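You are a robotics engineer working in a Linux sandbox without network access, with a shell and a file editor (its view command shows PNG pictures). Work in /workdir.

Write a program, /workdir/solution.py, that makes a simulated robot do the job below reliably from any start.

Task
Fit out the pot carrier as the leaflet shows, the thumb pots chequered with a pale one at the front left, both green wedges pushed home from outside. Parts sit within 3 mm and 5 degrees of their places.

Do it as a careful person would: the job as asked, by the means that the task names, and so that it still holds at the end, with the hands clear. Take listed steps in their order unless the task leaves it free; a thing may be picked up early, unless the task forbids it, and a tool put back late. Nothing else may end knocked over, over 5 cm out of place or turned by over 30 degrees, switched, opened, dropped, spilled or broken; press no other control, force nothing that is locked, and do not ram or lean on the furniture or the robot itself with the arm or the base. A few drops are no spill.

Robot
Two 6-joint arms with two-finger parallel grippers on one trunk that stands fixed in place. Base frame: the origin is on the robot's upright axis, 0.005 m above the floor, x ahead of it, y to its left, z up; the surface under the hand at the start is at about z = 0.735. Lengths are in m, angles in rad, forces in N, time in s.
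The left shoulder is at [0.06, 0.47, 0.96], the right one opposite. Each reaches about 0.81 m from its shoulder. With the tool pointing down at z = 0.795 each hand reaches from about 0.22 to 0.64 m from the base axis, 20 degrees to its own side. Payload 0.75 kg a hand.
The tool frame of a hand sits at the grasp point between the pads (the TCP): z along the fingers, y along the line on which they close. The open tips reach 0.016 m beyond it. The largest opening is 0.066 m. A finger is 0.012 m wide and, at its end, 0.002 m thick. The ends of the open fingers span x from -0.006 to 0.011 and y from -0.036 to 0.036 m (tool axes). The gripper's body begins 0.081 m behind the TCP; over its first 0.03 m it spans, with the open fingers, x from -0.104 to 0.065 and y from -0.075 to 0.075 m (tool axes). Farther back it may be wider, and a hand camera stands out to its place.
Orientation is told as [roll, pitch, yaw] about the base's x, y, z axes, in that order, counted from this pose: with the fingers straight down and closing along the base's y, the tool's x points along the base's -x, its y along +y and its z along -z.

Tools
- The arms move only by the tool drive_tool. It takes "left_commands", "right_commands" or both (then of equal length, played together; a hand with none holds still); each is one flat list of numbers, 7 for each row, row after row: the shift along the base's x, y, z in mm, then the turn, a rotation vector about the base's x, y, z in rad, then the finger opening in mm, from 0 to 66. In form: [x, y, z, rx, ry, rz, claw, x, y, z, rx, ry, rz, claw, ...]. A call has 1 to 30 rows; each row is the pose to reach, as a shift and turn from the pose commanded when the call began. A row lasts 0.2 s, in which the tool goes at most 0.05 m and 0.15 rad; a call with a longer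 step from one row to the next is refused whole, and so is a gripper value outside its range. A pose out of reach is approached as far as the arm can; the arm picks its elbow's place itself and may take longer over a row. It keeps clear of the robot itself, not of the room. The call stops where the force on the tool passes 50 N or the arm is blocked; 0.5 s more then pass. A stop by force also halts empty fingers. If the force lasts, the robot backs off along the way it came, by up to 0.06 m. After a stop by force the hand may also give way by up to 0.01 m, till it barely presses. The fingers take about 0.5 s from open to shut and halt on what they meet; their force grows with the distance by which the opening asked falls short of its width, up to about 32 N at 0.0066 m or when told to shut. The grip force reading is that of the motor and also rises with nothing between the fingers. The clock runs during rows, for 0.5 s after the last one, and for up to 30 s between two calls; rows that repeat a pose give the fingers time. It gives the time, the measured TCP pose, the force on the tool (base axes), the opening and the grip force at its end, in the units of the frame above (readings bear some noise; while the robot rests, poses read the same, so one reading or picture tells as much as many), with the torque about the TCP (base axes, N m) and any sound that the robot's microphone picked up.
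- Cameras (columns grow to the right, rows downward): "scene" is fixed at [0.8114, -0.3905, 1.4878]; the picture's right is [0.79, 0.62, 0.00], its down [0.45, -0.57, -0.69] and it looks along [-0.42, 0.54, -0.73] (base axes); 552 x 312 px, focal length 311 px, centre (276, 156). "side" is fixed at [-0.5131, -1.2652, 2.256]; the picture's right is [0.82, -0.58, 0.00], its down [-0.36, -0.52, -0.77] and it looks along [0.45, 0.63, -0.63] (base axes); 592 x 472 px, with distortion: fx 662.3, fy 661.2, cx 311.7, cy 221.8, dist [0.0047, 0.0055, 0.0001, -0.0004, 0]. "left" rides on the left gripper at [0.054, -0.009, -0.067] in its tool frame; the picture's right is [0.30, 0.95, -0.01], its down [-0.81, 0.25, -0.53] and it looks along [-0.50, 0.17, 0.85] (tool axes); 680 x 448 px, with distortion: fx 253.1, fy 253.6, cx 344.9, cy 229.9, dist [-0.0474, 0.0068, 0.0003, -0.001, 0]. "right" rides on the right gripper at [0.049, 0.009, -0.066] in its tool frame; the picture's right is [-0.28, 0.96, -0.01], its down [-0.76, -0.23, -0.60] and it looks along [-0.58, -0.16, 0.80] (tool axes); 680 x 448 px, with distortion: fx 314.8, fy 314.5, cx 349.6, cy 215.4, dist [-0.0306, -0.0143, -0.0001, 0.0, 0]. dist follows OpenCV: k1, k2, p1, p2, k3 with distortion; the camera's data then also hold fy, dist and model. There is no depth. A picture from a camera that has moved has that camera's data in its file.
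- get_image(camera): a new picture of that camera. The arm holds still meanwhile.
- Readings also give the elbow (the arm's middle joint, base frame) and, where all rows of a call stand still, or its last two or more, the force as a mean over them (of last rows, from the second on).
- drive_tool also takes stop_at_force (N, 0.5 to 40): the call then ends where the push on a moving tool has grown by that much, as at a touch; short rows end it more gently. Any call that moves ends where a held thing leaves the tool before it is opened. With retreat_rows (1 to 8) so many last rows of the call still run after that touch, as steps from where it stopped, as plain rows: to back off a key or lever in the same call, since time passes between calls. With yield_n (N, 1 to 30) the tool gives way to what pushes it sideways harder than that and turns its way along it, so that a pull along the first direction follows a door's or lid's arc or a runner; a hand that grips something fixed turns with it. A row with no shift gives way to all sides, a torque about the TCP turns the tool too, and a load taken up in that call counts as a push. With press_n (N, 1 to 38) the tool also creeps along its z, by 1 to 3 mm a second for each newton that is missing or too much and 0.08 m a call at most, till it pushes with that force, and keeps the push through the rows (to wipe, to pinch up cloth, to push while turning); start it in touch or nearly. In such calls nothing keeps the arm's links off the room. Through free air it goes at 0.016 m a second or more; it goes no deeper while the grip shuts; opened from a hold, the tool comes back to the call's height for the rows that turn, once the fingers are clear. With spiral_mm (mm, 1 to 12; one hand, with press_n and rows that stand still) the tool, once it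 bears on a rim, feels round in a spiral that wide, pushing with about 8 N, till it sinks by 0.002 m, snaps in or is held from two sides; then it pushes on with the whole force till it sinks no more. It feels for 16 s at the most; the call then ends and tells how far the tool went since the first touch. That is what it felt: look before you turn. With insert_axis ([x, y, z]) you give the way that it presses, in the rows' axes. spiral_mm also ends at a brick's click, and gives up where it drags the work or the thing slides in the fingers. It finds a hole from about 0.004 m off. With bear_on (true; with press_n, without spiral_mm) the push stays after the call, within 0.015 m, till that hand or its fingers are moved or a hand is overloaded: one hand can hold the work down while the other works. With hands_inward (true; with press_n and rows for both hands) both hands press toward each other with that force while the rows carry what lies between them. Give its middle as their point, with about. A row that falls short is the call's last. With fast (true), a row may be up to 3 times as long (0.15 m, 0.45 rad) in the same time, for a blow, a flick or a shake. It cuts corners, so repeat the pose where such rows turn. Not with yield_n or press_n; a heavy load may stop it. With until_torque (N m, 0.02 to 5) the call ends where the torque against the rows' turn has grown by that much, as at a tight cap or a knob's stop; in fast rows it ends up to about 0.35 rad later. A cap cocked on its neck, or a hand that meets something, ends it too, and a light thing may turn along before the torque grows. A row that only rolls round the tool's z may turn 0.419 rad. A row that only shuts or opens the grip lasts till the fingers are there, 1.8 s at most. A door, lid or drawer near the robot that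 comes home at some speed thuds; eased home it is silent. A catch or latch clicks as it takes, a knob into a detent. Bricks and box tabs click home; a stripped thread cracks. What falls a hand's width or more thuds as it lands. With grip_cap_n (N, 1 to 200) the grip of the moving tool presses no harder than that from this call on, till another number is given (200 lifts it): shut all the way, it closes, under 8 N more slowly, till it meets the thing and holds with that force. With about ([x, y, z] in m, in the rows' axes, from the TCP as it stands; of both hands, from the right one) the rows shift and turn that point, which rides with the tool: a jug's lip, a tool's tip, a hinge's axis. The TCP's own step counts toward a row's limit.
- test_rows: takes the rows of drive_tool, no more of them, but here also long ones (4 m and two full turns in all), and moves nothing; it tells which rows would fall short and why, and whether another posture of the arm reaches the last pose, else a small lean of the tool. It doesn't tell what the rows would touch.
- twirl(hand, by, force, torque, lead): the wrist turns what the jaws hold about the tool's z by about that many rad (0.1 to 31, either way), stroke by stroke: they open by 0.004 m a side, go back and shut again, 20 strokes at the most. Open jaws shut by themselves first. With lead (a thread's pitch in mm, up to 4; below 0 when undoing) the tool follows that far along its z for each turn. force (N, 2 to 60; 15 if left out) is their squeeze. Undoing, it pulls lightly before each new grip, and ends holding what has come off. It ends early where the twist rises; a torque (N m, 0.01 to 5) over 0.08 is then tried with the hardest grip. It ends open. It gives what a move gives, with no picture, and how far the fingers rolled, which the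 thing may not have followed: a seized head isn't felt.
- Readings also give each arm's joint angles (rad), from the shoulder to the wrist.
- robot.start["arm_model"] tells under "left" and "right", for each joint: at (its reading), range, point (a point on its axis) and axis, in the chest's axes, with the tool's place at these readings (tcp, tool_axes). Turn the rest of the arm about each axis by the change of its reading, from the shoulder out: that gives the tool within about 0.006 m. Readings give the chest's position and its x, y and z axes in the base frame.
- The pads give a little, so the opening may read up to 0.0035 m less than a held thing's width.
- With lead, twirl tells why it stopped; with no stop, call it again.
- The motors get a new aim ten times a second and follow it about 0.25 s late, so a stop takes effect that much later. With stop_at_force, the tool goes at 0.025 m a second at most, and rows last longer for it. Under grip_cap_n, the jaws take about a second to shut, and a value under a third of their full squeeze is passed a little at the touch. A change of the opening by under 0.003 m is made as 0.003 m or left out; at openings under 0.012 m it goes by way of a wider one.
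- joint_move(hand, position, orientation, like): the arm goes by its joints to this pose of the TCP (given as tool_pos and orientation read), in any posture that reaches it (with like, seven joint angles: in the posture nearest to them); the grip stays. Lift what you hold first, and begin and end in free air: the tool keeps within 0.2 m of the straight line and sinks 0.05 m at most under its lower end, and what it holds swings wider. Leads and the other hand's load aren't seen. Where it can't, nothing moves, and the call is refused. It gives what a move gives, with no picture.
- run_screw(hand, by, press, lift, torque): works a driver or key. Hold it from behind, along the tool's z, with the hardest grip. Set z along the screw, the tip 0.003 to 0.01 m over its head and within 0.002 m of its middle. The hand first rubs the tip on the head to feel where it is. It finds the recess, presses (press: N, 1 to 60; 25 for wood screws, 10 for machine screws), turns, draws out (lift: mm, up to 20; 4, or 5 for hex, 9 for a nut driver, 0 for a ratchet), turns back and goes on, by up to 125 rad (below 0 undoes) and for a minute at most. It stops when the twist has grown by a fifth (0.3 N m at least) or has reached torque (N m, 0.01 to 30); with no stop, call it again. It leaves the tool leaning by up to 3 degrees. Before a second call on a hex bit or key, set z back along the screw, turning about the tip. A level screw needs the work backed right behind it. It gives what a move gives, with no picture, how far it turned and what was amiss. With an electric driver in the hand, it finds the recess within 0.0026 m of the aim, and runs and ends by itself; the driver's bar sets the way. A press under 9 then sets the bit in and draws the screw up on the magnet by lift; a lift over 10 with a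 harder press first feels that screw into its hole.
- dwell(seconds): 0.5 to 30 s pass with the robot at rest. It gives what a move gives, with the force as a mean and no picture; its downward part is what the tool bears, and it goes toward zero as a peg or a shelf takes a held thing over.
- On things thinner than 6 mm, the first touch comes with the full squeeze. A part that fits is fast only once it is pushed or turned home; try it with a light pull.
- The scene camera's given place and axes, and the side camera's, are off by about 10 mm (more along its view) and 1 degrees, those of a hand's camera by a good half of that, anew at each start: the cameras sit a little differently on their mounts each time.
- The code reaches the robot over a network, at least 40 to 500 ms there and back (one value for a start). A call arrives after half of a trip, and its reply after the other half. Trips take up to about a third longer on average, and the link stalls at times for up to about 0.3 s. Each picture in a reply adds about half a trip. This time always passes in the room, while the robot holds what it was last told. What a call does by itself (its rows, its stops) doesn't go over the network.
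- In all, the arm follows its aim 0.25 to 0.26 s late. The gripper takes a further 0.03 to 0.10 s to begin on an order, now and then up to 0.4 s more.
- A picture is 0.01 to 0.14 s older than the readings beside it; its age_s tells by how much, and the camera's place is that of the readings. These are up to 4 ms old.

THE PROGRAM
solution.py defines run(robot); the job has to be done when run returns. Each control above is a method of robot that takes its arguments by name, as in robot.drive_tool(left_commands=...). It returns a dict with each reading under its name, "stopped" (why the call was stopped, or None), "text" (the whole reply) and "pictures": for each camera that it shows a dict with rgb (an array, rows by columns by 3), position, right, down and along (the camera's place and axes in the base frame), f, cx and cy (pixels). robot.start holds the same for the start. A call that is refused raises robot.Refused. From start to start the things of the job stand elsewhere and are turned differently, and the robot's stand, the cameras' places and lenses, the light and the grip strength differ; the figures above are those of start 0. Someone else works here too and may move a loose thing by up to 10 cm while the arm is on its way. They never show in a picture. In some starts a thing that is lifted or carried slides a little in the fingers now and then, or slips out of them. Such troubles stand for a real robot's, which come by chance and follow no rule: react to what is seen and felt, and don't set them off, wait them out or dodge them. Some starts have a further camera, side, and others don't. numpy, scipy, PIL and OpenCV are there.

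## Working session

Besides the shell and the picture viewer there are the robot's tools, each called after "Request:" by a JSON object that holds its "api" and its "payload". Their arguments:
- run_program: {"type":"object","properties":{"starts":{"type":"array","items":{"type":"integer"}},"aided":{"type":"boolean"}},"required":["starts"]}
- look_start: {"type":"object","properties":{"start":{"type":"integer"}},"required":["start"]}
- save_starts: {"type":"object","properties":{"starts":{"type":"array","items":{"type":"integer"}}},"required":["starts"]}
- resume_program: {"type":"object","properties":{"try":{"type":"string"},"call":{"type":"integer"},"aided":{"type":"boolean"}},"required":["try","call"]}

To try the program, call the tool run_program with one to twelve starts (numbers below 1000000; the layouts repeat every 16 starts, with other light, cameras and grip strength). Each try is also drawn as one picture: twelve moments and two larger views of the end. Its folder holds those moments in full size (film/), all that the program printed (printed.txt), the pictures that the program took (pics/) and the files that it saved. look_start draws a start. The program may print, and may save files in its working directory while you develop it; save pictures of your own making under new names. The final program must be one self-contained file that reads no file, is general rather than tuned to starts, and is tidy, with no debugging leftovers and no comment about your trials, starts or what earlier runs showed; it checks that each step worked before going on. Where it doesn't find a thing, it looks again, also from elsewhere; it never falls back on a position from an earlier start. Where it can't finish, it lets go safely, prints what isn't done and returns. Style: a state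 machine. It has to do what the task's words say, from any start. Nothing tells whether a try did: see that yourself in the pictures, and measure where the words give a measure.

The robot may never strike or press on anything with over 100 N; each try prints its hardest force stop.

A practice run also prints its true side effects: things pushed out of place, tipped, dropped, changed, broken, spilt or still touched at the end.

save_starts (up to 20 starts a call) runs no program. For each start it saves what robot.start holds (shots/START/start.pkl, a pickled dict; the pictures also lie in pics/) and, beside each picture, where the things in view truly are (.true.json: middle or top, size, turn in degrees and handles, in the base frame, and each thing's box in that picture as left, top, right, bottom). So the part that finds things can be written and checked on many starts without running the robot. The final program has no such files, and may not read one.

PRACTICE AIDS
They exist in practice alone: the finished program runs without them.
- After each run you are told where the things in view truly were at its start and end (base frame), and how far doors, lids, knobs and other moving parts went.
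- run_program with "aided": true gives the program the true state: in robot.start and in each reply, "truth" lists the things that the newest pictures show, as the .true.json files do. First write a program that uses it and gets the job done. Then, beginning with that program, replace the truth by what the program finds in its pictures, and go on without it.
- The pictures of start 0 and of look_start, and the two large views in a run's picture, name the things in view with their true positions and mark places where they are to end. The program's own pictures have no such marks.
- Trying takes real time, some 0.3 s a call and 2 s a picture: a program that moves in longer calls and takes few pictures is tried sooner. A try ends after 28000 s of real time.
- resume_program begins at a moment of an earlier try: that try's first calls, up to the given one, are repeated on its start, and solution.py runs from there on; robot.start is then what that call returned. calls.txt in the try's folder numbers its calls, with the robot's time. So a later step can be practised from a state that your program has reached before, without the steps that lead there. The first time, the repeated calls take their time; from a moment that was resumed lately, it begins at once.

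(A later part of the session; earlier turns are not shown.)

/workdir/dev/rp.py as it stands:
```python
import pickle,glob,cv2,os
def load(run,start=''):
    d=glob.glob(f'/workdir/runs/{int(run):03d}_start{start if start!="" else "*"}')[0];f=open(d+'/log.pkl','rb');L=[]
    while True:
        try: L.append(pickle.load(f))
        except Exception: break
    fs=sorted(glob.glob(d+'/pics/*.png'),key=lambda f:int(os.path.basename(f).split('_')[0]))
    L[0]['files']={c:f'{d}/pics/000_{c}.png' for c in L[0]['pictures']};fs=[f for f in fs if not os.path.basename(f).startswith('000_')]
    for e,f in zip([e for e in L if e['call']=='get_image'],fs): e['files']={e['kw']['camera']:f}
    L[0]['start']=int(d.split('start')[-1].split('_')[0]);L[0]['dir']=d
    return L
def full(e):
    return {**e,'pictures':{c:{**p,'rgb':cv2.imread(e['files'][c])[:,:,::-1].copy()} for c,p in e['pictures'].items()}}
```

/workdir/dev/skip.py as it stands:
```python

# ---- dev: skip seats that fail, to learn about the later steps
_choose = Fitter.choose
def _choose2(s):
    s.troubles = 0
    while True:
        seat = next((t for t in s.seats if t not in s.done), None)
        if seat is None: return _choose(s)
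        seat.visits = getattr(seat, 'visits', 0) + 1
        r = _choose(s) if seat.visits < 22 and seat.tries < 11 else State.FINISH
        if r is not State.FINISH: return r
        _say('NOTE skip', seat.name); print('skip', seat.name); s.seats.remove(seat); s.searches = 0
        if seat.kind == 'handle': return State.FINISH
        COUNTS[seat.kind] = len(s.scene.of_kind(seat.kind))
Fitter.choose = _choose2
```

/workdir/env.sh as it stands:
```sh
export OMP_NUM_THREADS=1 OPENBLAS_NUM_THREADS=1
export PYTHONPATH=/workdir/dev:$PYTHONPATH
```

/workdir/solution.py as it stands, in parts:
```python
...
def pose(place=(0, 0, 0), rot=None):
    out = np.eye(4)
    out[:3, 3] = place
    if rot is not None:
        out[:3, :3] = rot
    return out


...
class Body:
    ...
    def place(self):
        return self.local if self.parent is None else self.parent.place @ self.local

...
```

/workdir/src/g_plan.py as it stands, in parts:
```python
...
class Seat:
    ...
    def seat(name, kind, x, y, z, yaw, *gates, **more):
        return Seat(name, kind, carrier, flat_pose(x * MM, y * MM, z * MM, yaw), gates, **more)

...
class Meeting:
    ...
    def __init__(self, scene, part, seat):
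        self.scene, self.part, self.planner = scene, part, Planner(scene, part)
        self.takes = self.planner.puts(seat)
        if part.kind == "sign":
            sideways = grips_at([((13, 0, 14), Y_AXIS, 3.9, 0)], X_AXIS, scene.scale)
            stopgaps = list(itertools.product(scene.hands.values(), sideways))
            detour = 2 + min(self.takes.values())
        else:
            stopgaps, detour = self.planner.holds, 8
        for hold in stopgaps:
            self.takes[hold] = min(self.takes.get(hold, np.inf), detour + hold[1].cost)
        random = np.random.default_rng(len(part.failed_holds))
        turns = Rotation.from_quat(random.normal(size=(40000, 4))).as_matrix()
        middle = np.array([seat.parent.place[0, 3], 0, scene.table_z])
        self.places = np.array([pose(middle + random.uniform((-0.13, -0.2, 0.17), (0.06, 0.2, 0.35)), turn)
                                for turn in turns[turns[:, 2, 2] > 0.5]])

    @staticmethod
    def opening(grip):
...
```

```bash
cd /workdir && cat src/i_job.py
```

```text
# ---------------------------------------------------------------- the job

MOST_TRIES = 14


class State(enum.Enum):
    SURVEY = "survey"
    CHOOSE = "choose"
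    SEARCH = "search"
    APPROACH = "approach"
    GRIP = "grip"
    TOW = "tow"
    SLIDE = "slide"
    LIFT = "lift"
    HAND_OVER = "hand_over"
    CARRY = "carry"
    SET_DOWN = "set_down"
    ENTER = "enter"
    FEED = "feed"
    RELEASE = "release"
    CHECK = "check"
    RECOVER = "recover"
    REVIEW = "review"
    FINISH = "finish"
    END = "end"


class Fitter:
    """The state machine: each state is a method that returns the next state."""

    def __init__(self, robot):
        self.robot, self.scene = robot, Scene(robot.start)
        self.arms = {hand: Arm(robot, self.scene, hand) for hand in self.scene.hands.values()}
        self.eyes = Eyes(self.scene, self.arms)
        self.carrier = self.carrier_place = self.seat = self.move = self.giving = self.watcher = None
        self.seats, self.done, self.reviewed = [], set(), set()
        self.last_seen, self.lost_kinds = None, set()
        self.dither, self.random = np.zeros(6), np.random.default_rng(0)
        self.troubles = self.searches = self.returns = 0

    def run(self):
        state = State.SURVEY
        while state is not State.END:
            try:
                state = getattr(self, state.value)()
            except (Trouble, self.robot.Refused) as trouble:
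                state = self.after_trouble(state, trouble)
        undone = [seat.name for seat in self.seats if seat not in self.done]
        if undone or not self.seats:
            print("Not done:", ", ".join(undone) or "everything, as the carrier wasn't found")
        else:
            print("The pot carrier is fitted out.")

    def after_trouble(self, state, trouble):
        print(f"{state.value}: {trouble}")
        self.troubles += 1
        self.move, self.giving = self.giving or self.move, None
        if state is State.FINISH:
            return State.END
        return State.RECOVER if self.troubles < 25 else State.FINISH

    # ------------------------------------------------------------ helpers

    @property
    def arm(self):
        return self.arms[self.move.hand]

    @property
    def holding(self):
        return self.move is not None and self.scene.held_by(self.move.hand) is not None

    def loose_parts(self, seat):
        parts = [part for part in self.scene.of_kind(seat.kind)
                 if all(part is not other.part for other in self.seats)]
        if seat.pale is None or not parts:
            return parts
        shades = {pot: np.median(pot.shades) for pot in self.scene.of_kind("pot") if pot.shades}
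        middle = np.mean(np.percentile(list(shades.values()), (20, 80)))
        return [pot for pot in parts if pot in shades and (shades[pot] > middle) == seat.pale]

    def errors(self, part, seat):
        """How far the part's leading corners are beside their way in, and have yet to go."""
        corners = np.array(list(itertools.product(*zip(part.solid.low, part.solid.high))))
        home = seat.nearest(part.place, self.scene.scale)
        goals = apply(home, corners * self.scene.scale)
        leading = (goals - goals.mean(0)) @ seat.way < 0
        apart = (apply(part.place, corners * self.scene.scale) - goals)[leading]
        to_go = apart @ seat.way
        return np.abs((apart - np.outer(to_go, seat.way)) @ home[:3, :3]).max(), to_go.max()

    def beside(self):
        return self.errors(self.move.part, self.move.seat)[0]

    def way_left(self):
        return self.errors(self.move.part, self.move.seat)[1]

    def has_entered(self, depth=2.2 * MM):
        gate = self.move.seat.entry * self.scene.scale
        return self.beside() < 8 * MM and self.way_left() < gate - depth

    def is_home(self, part, seat, slack=1.0):
        scale = self.scene.scale
        middle = pose(part.solid.middle * scale)
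        error = offset(seat.nearest(part.place, scale) @ middle, part.place @ middle)
        return (np.linalg.norm(error[:3]) < 1.9 * MM * slack
                and np.linalg.norm(error[3:]) < 3.6 * DEG * slack
                and self.errors(part, seat)[1] < 2.2 * MM * slack)

    def tool_at_part(self, height):
        tool = self.move.grip.tool(self.move.part.place, self.move.slack)
        return shifted(tool, rise_of(tool) * height)

    def tool_for(self, height):
        """The tool's pose with the held part that far from home; a wedge keeps its head up."""
        seat, part = self.move.seat, self.move.part
        home = nudged(seat.places(self.scene.scale)[self.move.twin], self.dither)
        early = np.clip(height / 0.026, 0, 1)
        off_the_bottom = UP * (1 - seat.way[2]) * (1 + 0.9 * early) * MM
        return pose(home[:3, 3] + seat.way * height + off_the_bottom,
                    rot_exp(np.cross(seat.way, UP) * early * 2 * DEG) @ home[:3, :3]) @ inv(part.local)

    def off_aim(self, tool, along_weight):
        """How far the held part's ends are from where that tool pose would have them."""
        part, way = self.move.part, self.move.seat.way
        ends = np.outer((-1, 1), part.solid.high * (1, 0, 0))
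        apart = apply(tool @ part.local, ends) - apply(part.place, ends)
        beside = np.linalg.norm(apart - np.outer(apart @ way, way), axis=1)
        return max(*beside, along_weight * abs(apart.mean(0) @ way))

    def hover(self, height, near):
        """Hops to that far from home until the part is seen to have come near enough."""
        for tries in range(14):
            self.arm.hop(self.tool_for(height), self.move.seat.way)
            if self.off_aim(self.tool_for(height), 0.4) < near or tries % 5 == 4:
                self.watch()
                if self.off_aim(self.tool_for(height), 0.4) < 1.25 * near:
                    return
            near *= 1.1
        raise Trouble(f"the arm doesn't hold the {self.move.part.kind} steady")

    def try_elsewhere(self):
        """Shifts and turns the aim a little, in case the pictures mislead."""
        x, y, turn = self.random.uniform(-0.7, 0.7, 3) * MM
        self.dither = np.array([x, y, 0, 0, 0, 0.6 * turn / self.move.part.solid.radius])

    def part_has_moved(self):
        way = offset(self.move.start, self.move.part.place)
        return np.linalg.norm(way[:3]) > 0.01 or np.linalg.norm(way[3:]) > 10 * DEG

    def has_slid(self, slack):
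        way = offset(self.move.hold, inv(self.move.part.local) @ AT_PINCH) / slack
        return np.linalg.norm(way[:3]) > 3 * MM or np.linalg.norm(way[3:]) > 2.5 * DEG

    def check_hold(self):
        move = self.move
        if move.hand.gap < max(move.grip.width - 0.009, 0.0008):
            if not self.giving:
                self.lose(move.part)
            raise Trouble(f"the {move.part.kind} is not in the fingers")

    def unseat(self, part):
        for seat in self.seats:
            if seat.part is part:
                seat.part = None
                self.done.discard(seat)

    def lose(self, part):
        self.unseat(part)
        self.last_seen = part.place[:3, 3]
        self.lost_kinds.add(part.kind)
        self.reviewed.clear()
        if part is not self.carrier:
            self.scene.remove(part)

    def post_watcher(self):
        """Takes the other hand to where its camera sees the part go in."""
        move, seat, other = self.move, self.move.seat, self.scene.other_hand(self.move.hand)
        entering = self.tool_for(seat.entry / 2) @ move.part.local
        keep_off = [shape for height in (0, seat.entry + 0.05)
                    for shape in self.arm.shapes(self.tool_for(height))]
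        posted = seat.tight and self.eyes.go_see_part(other, move.part, entering, 0.22, 55,
                                                      keep_off=keep_off)
        self.watcher = other if posted else None

    def watch(self):
        """Measures the part against its seat, from its own hand and from the other."""
        part, base = self.move.part, self.move.seat.parent
        if self.holding:
            self.check_hold()
            self.scene.loosen(part, jolt(part) / 25 ** 2)
        self.scene.loosen(self.carrier, jolt(self.carrier) / 20 ** 2)
        bases = [base] if base in self.scene.bodies else []
        self.eyes.look(self.move.hand, *bases, part, second=self.watcher)
        if self.holding and bases and (base.misses or part.misses > 1):
            raise Trouble(f"the {part.kind} can't be seen against the {base.kind}")
        if self.holding and self.has_slid(3):
            raise Trouble(f"the {part.kind} has slid in the fingers")

    def let_go(self):
        """Takes any load off the arm, opens the fingers and draws them up; where the part was."""
        move, arm = self.move, self.arm
        if move.seat.tight or move.purpose is Purpose.TOW:
            arm.follow([move.hand.read], touching=True)
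        place = move.part.place
        arm.set_claw(min(OPEN, max(move.grip.width, move.hand.gap) + LET_GO))
        arm.glide(shifted(move.hand.place, UP * 0.04), 0.01)
        return place

    def grip_as_it_is(self):
        grip = copy.copy(self.move.grip)
        grip.local, grip.width = inv(self.move.part.local), max(grip.width, self.move.hand.gap)
        return grip

    def replan_put(self):
        """Fits the move to how the part now sits in the fingers; False if it has to change hands.

        A part that can't reach its seat, or keeps giving trouble, is set aside for a new grip.
        """
        move = self.move
        planner, grip = Planner(self.scene, move.part), self.grip_as_it_is()
        move.hold, is_sign = grip.local @ AT_PINCH, move.part.kind == "sign"
        twin = planner.put(move.hand, grip, move.seat)[1]
        if twin is not None and (move.troubles % 4 < 3 if is_sign else move.troubles < 2):
            move.twin = twin
            return True
        if is_sign:
            return False
        stages = [{(move.hand, grip): 0}]
        if self.seat.kind == move.part.kind and move.troubles < 3:
            stages.append(planner.puts(self.seat))
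        stop = planner.best_stop(*stages)[1]
        if stop:
            move.seat, move.twin = stop, 0
        return stop is not None

    def set_down_here(self):
        """Lowers the held part onto whatever is under it, and lets go."""
        hand, part = self.move.hand, self.move.part
        others, tool = self.scene.shapes([part]), hand.place
        while room_for(self.scene, self.arm.shapes(tool), others, 0.002) > 0.001:
            tool = shifted(tool, -UP * 0.002)
        self.arm.glide(tool, touching=True)
        self.let_go()
        self.lose(part)

    # ------------------------------------------------------------ states

    def survey(self):
        """Looks the table over and finds the carrier and the parts."""
        scene, pictures = self.scene, []
        with scene.looking_back():
            for name, hand in scene.hands.items():
                picture = scene.take_in(hand, self.robot.start["pictures"][name])
                scene.see_fingers(picture)
                hand.table_hue = picture.table_hue
                pictures.append(picture)
        self.eyes.map_ground(pictures)
        for scatter in (0, 0.04, 0.08):
            pictures += self.eyes.scan_table(scatter)
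            with scene.looking_back():
                self.carrier = find_carrier(scene, pictures)
            if self.carrier:
                self.eyes.settle(pictures)
                self.eyes.find_missing(pictures)
                self.seats, self.carrier_place = leaflet_steps(self.carrier), self.carrier.place
                return State.CHOOSE
        return State.FINISH

    def choose(self):
        """Plans the next move toward the first step of the leaflet that isn't done."""
        seat = self.seat = next((seat for seat in self.seats if seat not in self.done), None)
        if self.carrier.misses > 1:
            return State.SEARCH
        if (seat is None or seat.kind == "handle") and not self.done <= self.reviewed:
            return State.REVIEW
        if seat is None:
            return self.choose_way_back()
        parts = [seat.part] if seat.part else self.loose_parts(seat)
        missing = self.scene.missing(seat.kind)
        if missing and (self.searches < 3 or missing > 2 or not parts):
            return State.SEARCH
        self.searches = 0
        self.move = plan_move(self.scene, parts, seat)[1] if parts else None
        seat.tries += 1
        if self.move is None or seat.tries > MOST_TRIES:
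            print(f"There is no way left to fit the {seat.name}.")
            return State.FINISH
        return State.APPROACH

    def choose_way_back(self):
        """Has the carrier slid back if it has come far from where it stood."""
        way = offset(self.carrier.place, self.carrier_place)
        self.returns += 1
        if self.returns > 3 or (np.hypot(*way[:2]) < 0.038 and abs(way[5]) < 23 * DEG):
            return State.FINISH
        places = [nudged(self.carrier.place, way * share) for share in (0.8, 1)]
        self.move = best_of(plan_tows(self.scene, self.carrier, places))[1]
        return State.APPROACH if self.move else State.FINISH

    def search(self):
        """Looks for what is missing, first round where it was last seen, then everywhere."""
        self.searches += 1
        if self.searches > 6:
            print("A part is nowhere to be seen.")
            return State.FINISH
        near, self.last_seen, before = self.last_seen, None, self.carrier.place
        if self.carrier.misses > 1:
            pictures = self.eyes.scan_round(before[:3, 3])
            with self.scene.looking_back():
                if not refind_carrier(self.scene, pictures, self.carrier):
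                    return State.SEARCH
            self.carrier_place = self.carrier.place @ inv(before) @ self.carrier_place
            self.eyes.map_ground(pictures)
        else:
            pictures = self.eyes.scan_table(0.04) if near is None else self.eyes.scan_round(near)
            for body in list(self.scene.bodies):
                if body.kind in COUNTS and body.parent is self.scene.table and body.misses > 2:
                    self.lose(body)
            self.eyes.find_missing(pictures, self.searches - 1, self.lost_kinds)
        return State.CARRY if self.holding else State.CHOOSE

    def approach(self):
        """Brings the open hand over the part, and sees that this is still there."""
        move, arm = self.move, self.arm
        hand, part = move.hand, move.part
        self.eyes.make_room(hand)
        self.watcher, self.dither = None, np.zeros(6)
        arm.open_aloft(move.opening)
        arm.go_above(self.tool_at_part(0.03))
        self.eyes.look(hand, part, wide=True)
        if not (part.parent.seen if part.seen is None else part.seen):
            if not self.eyes.inspect(hand, part, 1):
                self.lose(part)
                raise Trouble(f"the {part.kind} is no longer where it was")
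            arm.open_aloft(move.opening)
        if self.part_has_moved():
            return State.CHOOSE
        arm.reach(self.tool_at_part(0.03))
        return State.GRIP

    def grip(self):
        """Takes the fingers down round the part by sight, and shuts them."""
        move, arm, reached = self.move, self.arm, []
        sought = [body for body in self.scene.bodies if body in (move.part, move.part.parent)]
        for tries in range(9):
            self.eyes.look(move.hand, move.part, second=self.giving and self.giving.hand)
            if self.part_has_moved() or sum(body.misses for body in sought) >= len(sought):
                if move.part.askew and not self.giving:
                    self.lose(move.part)
                raise Trouble(f"the {move.part.kind} has moved")
            goal = self.tool_at_part(0) @ AT_PINCH
            height = (move.hand.place @ AT_PINCH - goal)[:3, 3] @ rise_of(goal)
            miss = np.abs(offset(self.tool_at_part(height) @ AT_PINCH, move.hand.place @ AT_PINCH)[:3])
            held_up = len(reached) > 2 and min(reached[-2:]) > 1.7 * MM and height > 0.7 * reached[-2]
            ease = MM * (1 + max(held_up, (tries - 2) / 3))
            if abs(height) < 1.7 * ease and (miss < np.array([2, 1.4, 2]) * ease).all():
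                arm.set_claw(0)
                on_table = {Purpose.TOW: State.TOW, Purpose.SLIDE: State.SLIDE}
                return on_table.get(move.purpose, State.LIFT)
            if held_up:
                break
            astride = (miss < np.array([4, 2.2, 4]) * (ease + MM * (height < 0.01))).all()
            reached = reached + [height] if astride else []
            if not arm.glide(self.tool_at_part(0 if astride else 0.025), 0.008):
                break
        raise Trouble(f"the fingers don't get round the {move.part.kind}")

    def tow(self):
        """Draws the part over the table."""
        move, scene, part = self.move, self.scene, self.move.part
        start, goal = part.place, move.seat.places(scene.scale)[0]
        hold = inv(start) @ move.hand.place
        steps = int(np.linalg.norm(((goal - start) @ hold)[:3, 3]) / 0.02) + 1
        for step in range(steps):
            before = move.hand.place
            self.arm.glide(between(start, goal, (step + 1) / steps) @ hold, 0.004, touching=True)
            motion = move.hand.place @ inv(before)
            guess = pose((*(motion @ part.place)[:2, 3], start[2, 3]),
                         rot_z(yaw_of(motion)) @ part.place[:3, :3])
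            scene.put(part, scene.table, guess, jolt(part))
            self.eyes.look(move.hand, part)
        self.let_go()
        scene.loosen(part, jolt(part))
        self.eyes.inspect(move.hand, part, 1)
        if part is self.carrier:
            self.reviewed.clear()
        return State.CHOOSE

    def slide(self):
        """Presses the finger ends on a fallen part and draws it into the open, to be sought anew."""
        move, arm = self.move, self.arm
        way = (move.seat.places(self.scene.scale)[0] - move.start)[:3, 3]
        pressed = shifted(self.tool_at_part(0), -UP * 0.01)
        arm.glide(pressed, 0.004, touching=True)
        arm.follow(arm.line(pressed, shifted(pressed, way), 0.004), touching=True, stop_at_force=30)
        self.lose(move.part)
        self.last_seen = move.hand.place[:3, 3]
        arm.rise()
        return State.CHOOSE

    def lift(self):
        """Lifts the part and sees how it sits in the fingers; one that is in its seat stays."""
        move, scene = self.move, self.scene
        hand, part, seat = move.hand, move.part, move.seat
        in_seat = seat.part is part and self.has_entered()
        way_out = next((each.way for each in self.seats if each.part is part), UP)
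        miss = offset(self.tool_at_part(0) @ AT_PINCH, hand.place @ AT_PINCH) * (1, 0, 1, 0, 1, 0)
        squared = nudged(hand.place @ AT_PINCH, -miss) @ inv(move.grip.local @ AT_PINCH)
        unsquared = offset(squared, part.place) * 0.4 * (part.kind not in SLATS)
        self.check_hold()
        self.unseat(part)
        part.askew = move.purpose is Purpose.HAND_OVER
        scene.put(part, hand, squared, np.outer(unsquared, unsquared))
        scene.loosen(part, jolt(part) / 6 + about_pinch(part, doubt(0.12, 0.25 * (part.kind != "sign"))))
        if in_seat:
            move.twin = seat.twin_of(part.place)
            self.post_watcher()
            self.watch()
            return State.FEED if seat.tight else State.SET_DOWN
        if self.giving:
            giver, self.giving = self.arms[self.giving.hand], None
            giver.set_claw(min(OPEN, giver.hand.gap + LET_GO))
            giver.glide(giver.hand.place @ pose(-UP * 0.06))
            self.eyes.make_room(hand)
        else:
            self.arm.glide(shifted(hand.place, way_out * 0.04), 0.01, touching=True)
        self.check_hold()
        self.eyes.look(hand, part)
        return State.CARRY

    def hand_over(self):
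        """Holds the part out to the other hand, which can take it with a better grip."""
        move, part, taker = self.move, self.move.part, self.scene.other_hand(self.move.hand)
        self.seat.tries += 1
        meeting = None
        if part.kind == self.seat.kind and self.seat.tries <= MOST_TRIES:
            meeting = Meeting(self.scene, part, self.seat).best(move.hand, self.grip_as_it_is())[1]
        if meeting is None:
            raise Trouble(f"the other hand can't take the {part.kind} over")
        place, grip = meeting
        self.eyes.make_room(move.hand)
        self.arm.reach(place @ inv(part.local))
        self.check_hold()
        self.eyes.look(move.hand, part)
        self.giving = move
        self.move = Move(taker, part, grip, 0, Meeting.opening(grip), self.seat, 0, Purpose.CARRY)
        self.arm.open_aloft(self.move.opening)
        self.arm.reach(self.tool_at_part(0.03) @ pose(-UP * 0.04))
        self.eyes.look(taker, part, second=move.hand)
        self.arm.glide(self.tool_at_part(0.03))
        return State.GRIP

    def carry(self):
        """Brings the part to just before its seat."""
        move, arm = self.move, self.arm
        if move.purpose is Purpose.HAND_OVER or not self.replan_put():
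            return State.HAND_OVER
        seat, self.dither = move.seat, np.zeros(6)
        clear, aloft = seat.entry + 0.018, UP * (1 - seat.way[2]) * 0.012
        arm.go_above(self.tool_for(clear))
        self.check_hold()
        self.eyes.look(move.hand, self.carrier, move.part, wide=True)
        if seat.parent.misses:
            self.eyes.inspect(move.hand, seat.parent, 1)
            raise Trouble(f"the {seat.parent.kind} has moved")
        if self.has_slid(1):
            return State.CARRY
        self.post_watcher()
        for tries in range(4):
            arm.reach(shifted(self.tool_for(clear), aloft))
            self.watch()
            if self.off_aim(shifted(self.tool_for(clear), aloft), 0) < (4 + tries) * MM:
                return State.ENTER if seat.tight else State.SET_DOWN
        raise Trouble(f"the arm doesn't bring the {move.part.kind} to its place")

    def set_down(self):
        """Lowers the part onto its place, and tries again until it stands right."""
        move, seat = self.move, self.move.seat
        for tries in range(6):
            self.hover(5 * MM, 0.8 * MM if seat is self.seat else 3 * MM)
            self.arm.dip(self.way_left() + (0.8 + 0.5 * tries) * MM, UP)
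            self.watch()
            if self.way_left() < (1.3 + 0.4 * tries) * MM:
                if seat is not self.seat or self.is_home(move.part, seat, 0.7 + 0.1 * tries):
                    return State.RELEASE
                miss = offset(seat.nearest(move.part.place, self.scene.scale), move.part.place)
                self.dither[:2] -= np.clip(miss[:2], -2 * MM, 2 * MM) / 2
        raise Trouble(f"the {move.part.kind} doesn't come down on its place")

    def enter(self):
        """Lines the part up and dips it into its seat, aiming off by what the dips have drifted."""
        move, seat = self.move, self.move.seat
        gate = seat.entry * self.scene.scale
        before, near = (2.5 * MM, 0.9 * MM) if seat.kind == "wedge" else (4 * MM, 0.55 * MM)
        for tries in range(8):
            self.dither = np.zeros(6)
            if tries > 1 and tries % 3:
                self.try_elsewhere()
            lead = np.sum(move.drifts, 0) / (len(move.drifts) + 1) * seat.way[2]
            self.dither[:2] -= lead
            self.hover(gate + before, near)
            self.dither[:2] += lead
            lined_up, hold = move.part.place, move.part.local
            for _ in range(2):
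                self.arm.dip(self.way_left() - gate + 4.5 * MM, seat.way)
                self.watch()
                if self.has_entered():
                    return State.FEED
                if not self.has_entered(0.7 * MM):
                    break
            drift = offset(lined_up, move.hand.place @ hold)[:2]
            swing = offset(hold, move.part.local)[:2]
            move.drifts.append(np.clip(drift, -3.5 * MM, 3.5 * MM) + np.clip(swing, -MM, MM))
        raise Trouble(f"the {move.part.kind} won't go in")

    def feed(self):
        """Pushes the part home by steps, and eases off where it sticks."""
        gates, stalls = self.move.seat.gates * self.scene.scale, 0
        most_stalls = 3 if self.move.part.kind == "wedge" else 5
        while (left := self.way_left()) > 0.8 * MM and stalls < most_stalls:
            height = max(left - (0.008 if stalls else 0.016), -1.5 * MM,
                         *(gate - 6 * MM for gate in gates if gate < left + 1.5 * MM))
            self.arm.glide(self.tool_for(height), 0.004, touching=True)
            self.watch()
            if self.way_left() > 0.7 * left + 0.3 * height:
                if self.way_left() < 1.6 * MM:
                    break
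                stalls += 1
                self.try_elsewhere()
                self.arm.glide(self.tool_for(self.way_left() + 2.5 * MM), touching=True)
                self.watch()
        if not self.has_entered():
            raise Trouble(f"the {self.move.part.kind} won't go in")
        return State.RELEASE

    def release(self):
        move, scene, place = self.move, self.scene, self.let_go()
        sunk = (move.seat.nearest(place, scene.scale) - place)[2, 3]
        scene.put(move.part, move.seat.parent, shifted(place, UP * max(0, sunk)),
                  doubt((0.2, 0.2, 0.6), 0.3))
        move.seat.part = move.part
        for body in scene.bodies:
            if body is move.part or body.parent is self.carrier:
                scene.loosen(body, jolt(body) / (5 if body is move.part else 20))
        return State.CHECK

    def check(self):
        """Sees whether the part sits in its place, from more sides where one look leaves doubt."""
        seat, part = self.move.seat, self.move.part
        self.watch()
        if seat is self.seat:
            self.done.add(seat)
            self.reviewed.discard(seat)
            if not (part.seen and self.is_home(part, seat, 0.85)):
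                self.look_closer(self.move.hand, seat)
        return State.CHOOSE

    def look_closer(self, hand, seat, slack=1.0):
        self.done.discard(seat)
        self.eyes.make_room(hand)
        if not self.eyes.inspect(hand, seat.part, 2):
            self.lose(seat.part)
            raise Trouble(f"the {seat.name} doesn't show in its seat")
        if self.is_home(seat.part, seat, slack):
            self.done.add(seat)

    def recover(self):
        """Backs the hands out after trouble; a held part gets another try or is set aside.

        A wedge is left in its slot, as it might drag the carrier along.
        """
        move = self.move
        if move:
            move.part.failed_holds.append((move.hand, move.grip))
        if self.holding:
            move.troubles += 1
            if move.seat.kind == "wedge" and move.seat.tight and self.has_entered():
                return State.RELEASE
            if move.troubles > (10 if move.part.kind == "sign" else 4):
                self.set_down_here()
            else:
                back = move.seat.entry + 0.02 - self.way_left()
                if back > 0 and self.beside() < 0.02:
                    self.arm.glide(shifted(move.hand.place, move.seat.way * back), touching=True)
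                self.arm.rise()
                self.eyes.make_room(move.hand)
                self.check_hold()
                self.eyes.look(move.hand, self.carrier, move.part, wide=True)
                return State.SEARCH if self.carrier.misses > 1 else State.CARRY
        for arm in self.arms.values():
            if arm.claw < arm.hand.gap - 0.002:
                arm.set_claw(min(OPEN, arm.hand.gap + LET_GO))
            arm.rise()
        return State.CHOOSE if self.seats else State.SURVEY

    def review(self):
        """Looks over what stands out of the carrier, and takes back any step that has not held."""
        hand = self.eyes.nearest_hand(self.carrier.place[:3, 3])
        seats = [seat for seat in self.seats if seat in self.done and "divider" not in seat.kind]
        self.reviewed = set(self.done)
        self.eyes.make_room(hand)
        self.eyes.inspect(hand, self.carrier, 2, [seat.part for seat in seats])
        for seat in seats:
            if seat.part.misses or not self.is_home(seat.part, seat, 1.15):
                self.look_closer(hand, seat, 1.2)
        return State.CHOOSE

    def finish(self):
        if self.holding:
            self.set_down_here()
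        for arm in self.arms.values():
            arm.rise()
        for arm in self.arms.values():
            arm.park()
        return State.END


def run(robot):
    Fitter(robot).run()
```

```bash
cd /workdir && . env.sh && python3 - <<'EOF'
import re
p='src/g_plan.py'
s=open(p).read()
old='''        middle = np.array([seat.parent.place[0, 3], 0, scene.table_z])
        self.places = np.array([pose(middle + random.uniform((-0.13, -0.2, 0.17), (0.06, 0.2, 0.35)), turn)
                                for turn in turns[turns[:, 2, 2] > 0.5]])
'''
new='''        middle = np.array([seat.parent.place[0, 3], 0, scene.table_z])
        low, high = middle + (-0.13, -0.2, 0.17), middle + (0.06, 0.2, 0.35)
        self.places = np.array([pose(random.uniform(low, high), turn)
                                for turn in turns[turns[:, 2, 2] > 0.5]])
'''
assert old in s
open(p,'w').write(s.replace(old,new))
EOF
python3 dev/build.py final && awk 'length>105 {print FILENAME": "FNR": "length}' solution.py; python3 -c "import solution" && python3 dev/build.py && python3 dev/build.py dev/hooks.py dev/skip.py dev/x_drop2.py dev/rec.py; cp -r src dev/src_run034; df -h /workdir | tail -1
```

```text
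/dev/vda        252G   19G   63G  24% /
```

Request:
{"api": "run_program", "payload": {"starts": [140,141,142,143,145,147], "aided": true}}

```text
start 140: the program ran to its end; ended at 1689 s after 856 calls; force stops 0; side effects: none; picture: runs/034_start140/film.png
truly, at the start (base frame, m): pot carrier middle [0.451, 0.201, 0.827], turned -80.0 degrees; long divider middle [0.429, 0.41, 0.768], turned -2.0 degrees; black sign middle [0.266, 0.482, 0.781], turned -92.0 degrees; short divider middle [0.548, 0.467, 0.764], turned 138.0 degrees; short divider middle [0.32, 0.605, 0.764], turned 155.0 degrees; short divider middle [0.433, 0.545, 0.768], turned -2.0 degrees; pale thumb pot middle [0.439, -0.147, 0.784], turned -76.0 degrees; dark thumb pot middle [0.303, -0.026, 0.784], turned -147.0 degrees; dark thumb pot middle [0.448, 0.007, 0.784], turned -108.0 degrees; pale thumb pot middle [0.369, -0.02, 0.784], turned -81.0 degrees; pale thumb pot middle [0.376, -0.117, 0.784], turned 66.0 degrees; dark thumb pot middle [0.535, -0.048, 0.784], turned -103.0 degrees; dark thumb pot middle [0.664, -0.114, 0.784], turned -105.0 degrees; pale thumb pot middle [0.282, -0.139, 0.784], turned -161.0 degrees; carrier handle middle [0.325, 0.219, 0.755], turned -93.0 degrees; locking wedge middle [0.251, 0.282, 0.754], turned 68.0 degrees
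truly, at the end (base frame, m): pot carrier middle [0.451, 0.2, 0.827], turned -80.0 degrees; long divider middle [0.455, 0.201, 0.772], turned -80.0 degrees; black sign middle [0.386, 0.189, 0.785], turned 100.0 degrees; short divider middle [0.238, 0.183, 0.764], turned 91.0 degrees; short divider middle [0.446, 0.262, 0.772], turned -170.0 degrees; short divider middle [0.455, 0.201, 0.772], turned 10.0 degrees; pale thumb pot middle [0.439, -0.147, 0.784], turned -76.0 degrees; dark thumb pot middle [0.376, -0.078, 0.784], turned -146.0 degrees; dark thumb pot middle [0.448, 0.007, 0.784], turned -108.0 degrees; pale thumb pot middle [0.41, 0.287, 0.791], turned 100.0 degrees; pale thumb pot middle [0.537, -0.214, 0.784], turned 136.0 degrees; dark thumb pot middle [0.535, -0.048, 0.784], turned -103.0 degrees; dark thumb pot middle [0.664, -0.114, 0.784], turned -105.0 degrees; pale thumb pot middle [0.481, 0.236, 0.791], turned 100.0 degrees; carrier handle middle [0.326, 0.219, 0.755], turned -93.0 degrees; locking wedge middle [0.251, 0.282, 0.754], turned 68.0 degrees
grip: the short divider has moved
hand_over: the left arm was stopped on its way
grip: the sign has moved
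The pot carrier is fitted out.
calls 856 wall 1821 robot 1344 cpu 232

start 141: the program ran to its end; ended at 1218 s after 641 calls; force stops 0; side effects: none; picture: runs/034_start141/film.png
truly, at the start (base frame, m): pot carrier middle [0.442, 0.177, 0.823], turned -90.0 degrees; long divider middle [0.44, 0.575, 0.761], turned 8.0 degrees; black sign middle [0.273, 0.483, 0.777], turned -94.0 degrees; short divider middle [0.287, 0.319, 0.761], turned -98.0 degrees; short divider middle [0.577, 0.341, 0.761], turned 107.0 degrees; short divider middle [0.442, 0.538, 0.765], turned -4.0 degrees; pale thumb pot middle [0.326, -0.1, 0.78], turned -6.0 degrees; dark thumb pot middle [0.265, -0.158, 0.78], turned -100.0 degrees; dark thumb pot middle [0.286, -0.044, 0.78], turned -75.0 degrees; pale thumb pot middle [0.356, -0.017, 0.78], turned -100.0 degrees; pale thumb pot middle [0.441, -0.055, 0.78], turned 15.0 degrees; dark thumb pot middle [0.569, 0.013, 0.78], turned -118.0 degrees; dark thumb pot middle [0.54, -0.133, 0.78], turned -80.0 degrees; pale thumb pot middle [0.515, -0.065, 0.78], turned -78.0 degrees; carrier handle middle [0.328, 0.212, 0.752], turned -93.0 degrees; locking wedge middle [0.269, 0.219, 0.751], turned -120.0 degrees
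truly, at the end (base frame, m): pot carrier middle [0.444, 0.175, 0.823], turned -90.0 degrees; long divider middle [0.448, 0.175, 0.769], turned -90.0 degrees; black sign middle [0.26, 0.583, 0.776], turned 175.0 degrees; short divider middle [0.25, 0.059, 0.761], turned 89.0 degrees; short divider middle [0.449, 0.175, 0.769], turned 0.0 degrees; short divider middle [0.448, 0.235, 0.769], turned 0.0 degrees; pale thumb pot middle [0.478, 0.205, 0.787], turned 90.0 degrees; dark thumb pot middle [0.45, -0.283, 0.78], turned -180.0 degrees; dark thumb pot middle [0.548, -0.241, 0.78], turned -158.0 degrees; pale thumb pot middle [0.419, 0.266, 0.787], turned 90.0 degrees; pale thumb pot middle [0.289, -0.34, 0.78], turned 112.0 degrees; dark thumb pot middle [0.569, 0.013, 0.78], turned -118.0 degrees; dark thumb pot middle [0.54, -0.133, 0.78], turned -80.0 degrees; pale thumb pot middle [0.515, -0.065, 0.78], turned -78.0 degrees; carrier handle middle [0.328, 0.212, 0.752], turned -93.0 degrees; locking wedge middle [0.269, 0.219, 0.751], turned -120.0 degrees
There is no way left to fit the sign.
skip sign
The pot carrier is fitted out.
calls 641 wall 1349 robot 1056 cpu 180

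start 142: the program ran to its end; ended at 1547 s after 668 calls; force stops 0; side effects: carrier sign on the floor; picture: runs/034_start142/film.png
truly, at the start (base frame, m): pot carrier middle [0.506, 0.183, 0.82], turned -80.0 degrees; long divider middle [0.435, 0.436, 0.762], turned 4.0 degrees; black sign middle [0.266, 0.493, 0.774], turned -86.0 degrees; short divider middle [0.575, 0.44, 0.758], turned 88.0 degrees; short divider middle [0.574, 0.571, 0.758], turned 64.0 degrees; short divider middle [0.374, 0.597, 0.758], turned -126.0 degrees; pale thumb pot middle [0.424, 0.03, 0.777], turned -60.0 degrees; dark thumb pot middle [0.302, 0.068, 0.777], turned 114.0 degrees; dark thumb pot middle [0.647, -0.009, 0.777], turned -95.0 degrees; pale thumb pot middle [0.572, -0.137, 0.777], turned -93.0 degrees; pale thumb pot middle [0.425, -0.076, 0.777], turned -73.0 degrees; dark thumb pot middle [0.491, -0.061, 0.777], turned -109.0 degrees; dark thumb pot middle [0.314, -0.116, 0.777], turned -77.0 degrees; pale thumb pot middle [0.501, 0.0, 0.777], turned -102.0 degrees; carrier handle middle [0.359, 0.227, 0.749], turned -86.0 degrees; locking wedge middle [0.293, 0.253, 0.748], turned -154.0 degrees
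truly, at the end (base frame, m): pot carrier middle [0.508, 0.177, 0.82], turned -79.0 degrees; long divider middle [0.513, 0.178, 0.766], turned 101.0 degrees; black sign middle [-0.139, 0.63, 0.005], turned -173.0 degrees; short divider middle [0.501, 0.237, 0.766], turned -169.0 degrees; short divider middle [0.512, 0.178, 0.766], turned 11.0 degrees; short divider middle [0.374, 0.597, 0.758], turned -126.0 degrees; pale thumb pot middle [0.424, 0.03, 0.777], turned -60.0 degrees; dark thumb pot middle [0.302, 0.068, 0.777], turned 114.0 degrees; dark thumb pot middle [0.647, -0.009, 0.777], turned -95.0 degrees; pale thumb pot middle [0.572, -0.137, 0.777], turned -93.0 degrees; pale thumb pot middle [0.425, -0.081, 0.777], turned -63.0 degrees; dark thumb pot middle [0.491, -0.061, 0.777], turned -109.0 degrees; dark thumb pot middle [0.314, -0.116, 0.777], turned -77.0 degrees; pale thumb pot middle [0.501, 0.0, 0.777], turned -102.0 degrees; carrier handle middle [0.359, 0.226, 0.749], turned -86.0 degrees; locking wedge middle [0.293, 0.253, 0.748], turned -154.0 degrees
grip: the short divider has moved
approach: the sign is no longer where it was
A part is nowhere to be seen.
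Not done: sign, pale pot 1 at the front, pale pot 2 at the back
calls 668 wall 2705 robot 1272 cpu 951

start 143: the program ran to its end; ended at 1984 s after 941 calls; force stops 0; side effects: none; picture: runs/034_start143/film.png
truly, at the start (base frame, m): pot carrier middle [0.452, 0.135, 0.816], turned -94.0 degrees; long divider middle [0.574, 0.419, 0.757], turned -110.0 degrees; black sign middle [0.305, 0.464, 0.773], turned -96.0 degrees; short divider middle [0.566, 0.122, 0.757], turned -93.0 degrees; short divider middle [0.266, 0.255, 0.757], turned -100.0 degrees; short divider middle [0.352, 0.571, 0.757], turned 128.0 degrees; pale thumb pot middle [0.261, -0.087, 0.775], turned -114.0 degrees; dark thumb pot middle [0.422, -0.135, 0.775], turned -149.0 degrees; dark thumb pot middle [0.398, -0.075, 0.775], turned -152.0 degrees; pale thumb pot middle [0.336, -0.154, 0.775], turned -95.0 degrees; pale thumb pot middle [0.474, -0.054, 0.775], turned -111.0 degrees; dark thumb pot middle [0.245, 0.005, 0.775], turned -96.0 degrees; dark thumb pot middle [0.533, -0.159, 0.775], turned -87.0 degrees; pale thumb pot middle [0.589, -0.079, 0.775], turned 64.0 degrees; carrier handle middle [0.338, 0.17, 0.749], turned -94.0 degrees; locking wedge middle [0.299, 0.19, 0.747], turned -74.0 degrees
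truly, at the end (base frame, m): pot carrier middle [0.463, 0.125, 0.816], turned -94.0 degrees; long divider middle [0.467, 0.124, 0.764], turned 86.0 degrees; black sign middle [0.402, 0.128, 0.776], turned 86.0 degrees; short divider middle [0.566, 0.122, 0.757], turned -93.0 degrees; short divider middle [0.467, 0.124, 0.764], turned -4.0 degrees; short divider middle [0.471, 0.181, 0.764], turned 176.0 degrees; pale thumb pot middle [0.444, 0.213, 0.782], turned 86.0 degrees; dark thumb pot middle [0.433, -0.22, 0.775], turned 135.0 degrees; dark thumb pot middle [0.596, -0.259, 0.775], turned -135.0 degrees; pale thumb pot middle [0.355, -0.45, 0.764], turned -3.0 degrees; pale thumb pot middle [0.497, 0.151, 0.782], turned 86.0 degrees; dark thumb pot middle [0.245, 0.005, 0.775], turned -96.0 degrees; dark thumb pot middle [0.533, -0.159, 0.775], turned -87.0 degrees; pale thumb pot middle [0.589, -0.079, 0.775], turned 64.0 degrees; carrier handle middle [0.338, 0.17, 0.749], turned -94.0 degrees; locking wedge middle [0.299, 0.19, 0.747], turned -74.0 degrees
lift: the long divider is not in the fingers
The pot carrier is fitted out.
calls 941 wall 2838 robot 1793 cpu 585

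start 145: the program ran to its end; ended at 2048 s after 997 calls; force stops 0; side effects: none; picture: runs/034_start145/film.png
truly, at the start (base frame, m): pot carrier middle [0.541, 0.16, 0.811], turned -91.0 degrees; long divider middle [0.548, 0.395, 0.755], turned -5.0 degrees; black sign middle [0.389, 0.477, 0.767], turned -95.0 degrees; short divider middle [0.675, 0.356, 0.751], turned -8.0 degrees; short divider middle [0.759, 0.444, 0.751], turned 170.0 degrees; short divider middle [0.645, 0.495, 0.751], turned -77.0 degrees; pale thumb pot middle [0.542, -0.193, 0.769], turned -88.0 degrees; dark thumb pot middle [0.338, -0.078, 0.769], turned -103.0 degrees; dark thumb pot middle [0.472, -0.163, 0.769], turned -90.0 degrees; pale thumb pot middle [0.476, -0.069, 0.769], turned -109.0 degrees; pale thumb pot middle [0.528, -0.017, 0.769], turned -1.0 degrees; dark thumb pot middle [0.393, 0.0, 0.769], turned 68.0 degrees; dark thumb pot middle [0.591, -0.088, 0.769], turned -96.0 degrees; pale thumb pot middle [0.641, -0.003, 0.769], turned -86.0 degrees; carrier handle middle [0.429, 0.205, 0.742], turned -92.0 degrees; locking wedge middle [0.516, 0.352, 0.741], turned -83.0 degrees
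truly, at the end (base frame, m): pot carrier middle [0.568, 0.16, 0.811], turned -101.0 degrees; long divider middle [0.573, 0.159, 0.759], turned 79.0 degrees; black sign middle [0.507, 0.171, 0.771], turned -101.0 degrees; short divider middle [0.584, 0.216, 0.759], turned -11.0 degrees; short divider middle [0.759, 0.444, 0.751], turned 170.0 degrees; short divider middle [0.397, -0.096, 0.74], turned 90.0 degrees; pale thumb pot middle [0.56, 0.252, 0.777], turned -102.0 degrees; dark thumb pot middle [0.338, -0.078, 0.769], turned -103.0 degrees; dark thumb pot middle [0.538, -0.234, 0.769], turned -134.0 degrees; pale thumb pot middle [0.609, 0.182, 0.777], turned 79.0 degrees; pale thumb pot middle [0.528, -0.017, 0.769], turned -1.0 degrees; dark thumb pot middle [0.393, 0.0, 0.769], turned 68.0 degrees; dark thumb pot middle [0.591, -0.088, 0.769], turned -96.0 degrees; pale thumb pot middle [0.641, -0.003, 0.769], turned -86.0 degrees; carrier handle middle [0.429, 0.205, 0.742], turned -92.0 degrees; locking wedge middle [0.516, 0.352, 0.741], turned -83.0 degrees
grip: the fingers don't get round the short divider
skip middle short divider
hand_over: the other hand can't take the sign over
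The pot carrier is fitted out.
calls 997 wall 2723 robot 1701 cpu 660

start 147: the program ran to its end; ended at 1939 s after 1038 calls; force stops 0; side effects: none; picture: runs/034_start147/film.png
truly, at the start (base frame, m): pot carrier middle [0.5, 0.206, 0.815], turned 77.0 degrees; long divider middle [0.456, 0.4, 0.756], turned -7.0 degrees; black sign middle [0.3, 0.487, 0.769], turned -97.0 degrees; short divider middle [0.461, 0.445, 0.756], turned -7.0 degrees; short divider middle [0.532, 0.526, 0.752], turned -95.0 degrees; short divider middle [0.348, 0.59, 0.752], turned 60.0 degrees; pale thumb pot middle [0.278, -0.003, 0.771], turned -102.0 degrees; dark thumb pot middle [0.242, -0.129, 0.771], turned -70.0 degrees; dark thumb pot middle [0.354, -0.117, 0.771], turned 132.0 degrees; pale thumb pot middle [0.52, -0.094, 0.771], turned -116.0 degrees; pale thumb pot middle [0.416, 0.02, 0.771], turned -85.0 degrees; dark thumb pot middle [0.438, -0.108, 0.771], turned -112.0 degrees; dark thumb pot middle [0.354, -0.018, 0.771], turned -102.0 degrees; pale thumb pot middle [0.515, -0.178, 0.771], turned -109.0 degrees; carrier handle middle [0.356, 0.206, 0.743], turned -107.0 degrees; locking wedge middle [0.289, 0.331, 0.741], turned -84.0 degrees
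truly, at the end (base frame, m): pot carrier middle [0.501, 0.201, 0.815], turned 78.0 degrees; long divider middle [0.496, 0.202, 0.76], turned 79.0 degrees; black sign middle [0.565, 0.188, 0.773], turned -101.0 degrees; short divider middle [0.201, 0.004, 0.741], turned 90.0 degrees; short divider middle [0.497, 0.202, 0.76], turned 168.0 degrees; short divider middle [0.484, 0.141, 0.76], turned 168.0 degrees; pale thumb pot middle [0.508, 0.105, 0.779], turned 78.0 degrees; dark thumb pot middle [0.242, -0.129, 0.771], turned -70.0 degrees; dark thumb pot middle [0.354, -0.117, 0.771], turned 132.0 degrees; pale thumb pot middle [0.52, -0.094, 0.771], turned -116.0 degrees; pale thumb pot middle [0.461, 0.182, 0.779], turned -12.0 degrees; dark thumb pot middle [0.439, -0.112, 0.771], turned -112.0 degrees; dark thumb pot middle [0.412, -0.219, 0.771], turned 22.0 degrees; pale thumb pot middle [0.515, -0.178, 0.771], turned -109.0 degrees; carrier handle middle [0.356, 0.206, 0.743], turned -107.0 degrees; locking wedge middle [0.29, 0.328, 0.741], turned -86.0 degrees
grip: the fingers don't get round the short divider
carry: the pot can't be seen against the carrier
carry: the pot can't be seen against the carrier
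grip: the pot has moved
grip: the pot has moved
skip pale pot 2 at the back
The pot carrier is fitted out.
calls 1038 wall 3262 robot 1868 cpu 946
```

```bash
cd /workdir && . env.sh && cat dev/slides.py dev/seg.sh; for s in 141 142; do echo == $s; grep -n "NOTE" runs/034_start$s/trace.txt | cut -c1-150 | tail -22; done
```

```text
import rp,sys,numpy as np,glob
np.set_printoptions(precision=0,suppress=True)
for d in sorted(glob.glob('/workdir/runs/%03d_start*'%int(sys.argv[1]))):
    s=d.split('start')[-1];E={e['n']:e for e in rp.load(sys.argv[1],s)}
    for l in open(d+'/trace.txt'):
        if 'NOTE slide' in l:
            n=int(l.split()[0]);h=[k for k in E[n+1]['kw'] if 'commands' in k][0][:-9];P=[np.array(E[n+k][h+'_tool_pos'])*1000 for k in range(3)]
            print(s,n,l.split()[3],l.split('by')[1].strip(),'down %.1f'%(P[0]-P[1])[2],'fz %.0f'%E[n+1][h+'_wrist_force'][2],'went',P[2]-P[1],'f',np.array(E[n+2][h+'_wrist_force']),(E[n+2]['stopped'] or '')[:25])
# seg.sh run start pattern : compact trace of the moves whose PICK line matches
awk -v p="$3" '/ PICK /{f=($0~p)} f' /workdir/runs/$(printf %03d $1)_start$2/trace.txt | sed -e 's/ car [0-9].*//' -e 's/ ca[lr0-9,/!]* / /' -e 's/  look//' -e 's/ cpu .*//' -e 's/ gap .*//' -e 's/-0\.0/0/g' -e 's/\b0\.0\b/0/g' -e 's/\b0\././g'
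== 141
20:34 NOTE drop long divider [0.441 0.575 0.781]
66:106 NOTE drop short divider [0.581 0.351 0.873]
77:118 NOTE fallen short divider [0.567 0.347 0.748]
85:128 NOTE slide short divider [0.567 0.347 0.748] by [-30.  -0.]
93:139 NOTE fallen short divider [0.546 0.347 0.749]
115:173 NOTE aside
163:249 NOTE drop short divider [0.314 0.333 0.867]
174:262 NOTE fallen short divider [0.289 0.308 0.748]
193:288 NOTE aside
237:353 NOTE drop sign [0.261 0.494 0.834]
260:387 NOTE fallen sign [0.263 0.587 0.772]
262:387 NOTE skip sign
271:399 NOTE drop pot [ 0.384 -0.012  0.837]
282:411 NOTE fallen sign [0.263 0.587 0.772]
283:411 NOTE fallen pot [0.412 0.001 0.764]
291:418 NOTE slide pot [0.412 0.001 0.764] by [-56. -21.]
299:429 NOTE fallen sign [0.263 0.587 0.772]
300:429 NOTE fallen pot [0.409 0.001 0.763]
421:578 NOTE drop pot [ 0.415 -0.195  0.835]
432:590 NOTE fallen sign [0.263 0.587 0.772]
433:590 NOTE fallen pot [ 0.323 -0.169  0.763]
== 142
21:35 NOTE drop long divider [0.434 0.423 0.819]
44:67 NOTE fallen long divider [0.442 0.393 0.753]
53:79 NOTE slide long divider [0.442 0.393 0.753] by [-15.   3.]
61:91 NOTE fallen long divider [0.429 0.395 0.751]
68:99 NOTE slide long divider [0.429 0.395 0.751] by [-13.   7.]
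76:112 NOTE fallen long divider [0.419 0.395 0.752]
85:124 NOTE slide long divider [0.419 0.395 0.752] by [14.  5.]
93:136 NOTE fallen long divider [0.433 0.394 0.752]
102:148 NOTE slide long divider [0.433 0.394 0.752] by [-15.   3.]
110:160 NOTE fallen long divider [0.421 0.396 0.753]
133:197 NOTE aside
189:284 NOTE drop short divider [0.594 0.431 0.832]
200:295 NOTE fallen short divider [0.618 0.429 0.745]
209:306 NOTE slide short divider [0.618 0.429 0.745] by [-10. -12.]
217:317 NOTE fallen short divider [0.612 0.42  0.744]
236:342 NOTE aside
287:430 NOTE drop short divider [ 0.354 -0.029  0.806]
298:443 NOTE fallen short divider [ 0.349 -0.045  0.745]
348:528 NOTE drop sign [0.264 0.481 0.874]
359:540 NOTE fallen sign [0.219 0.306 0.765]
```

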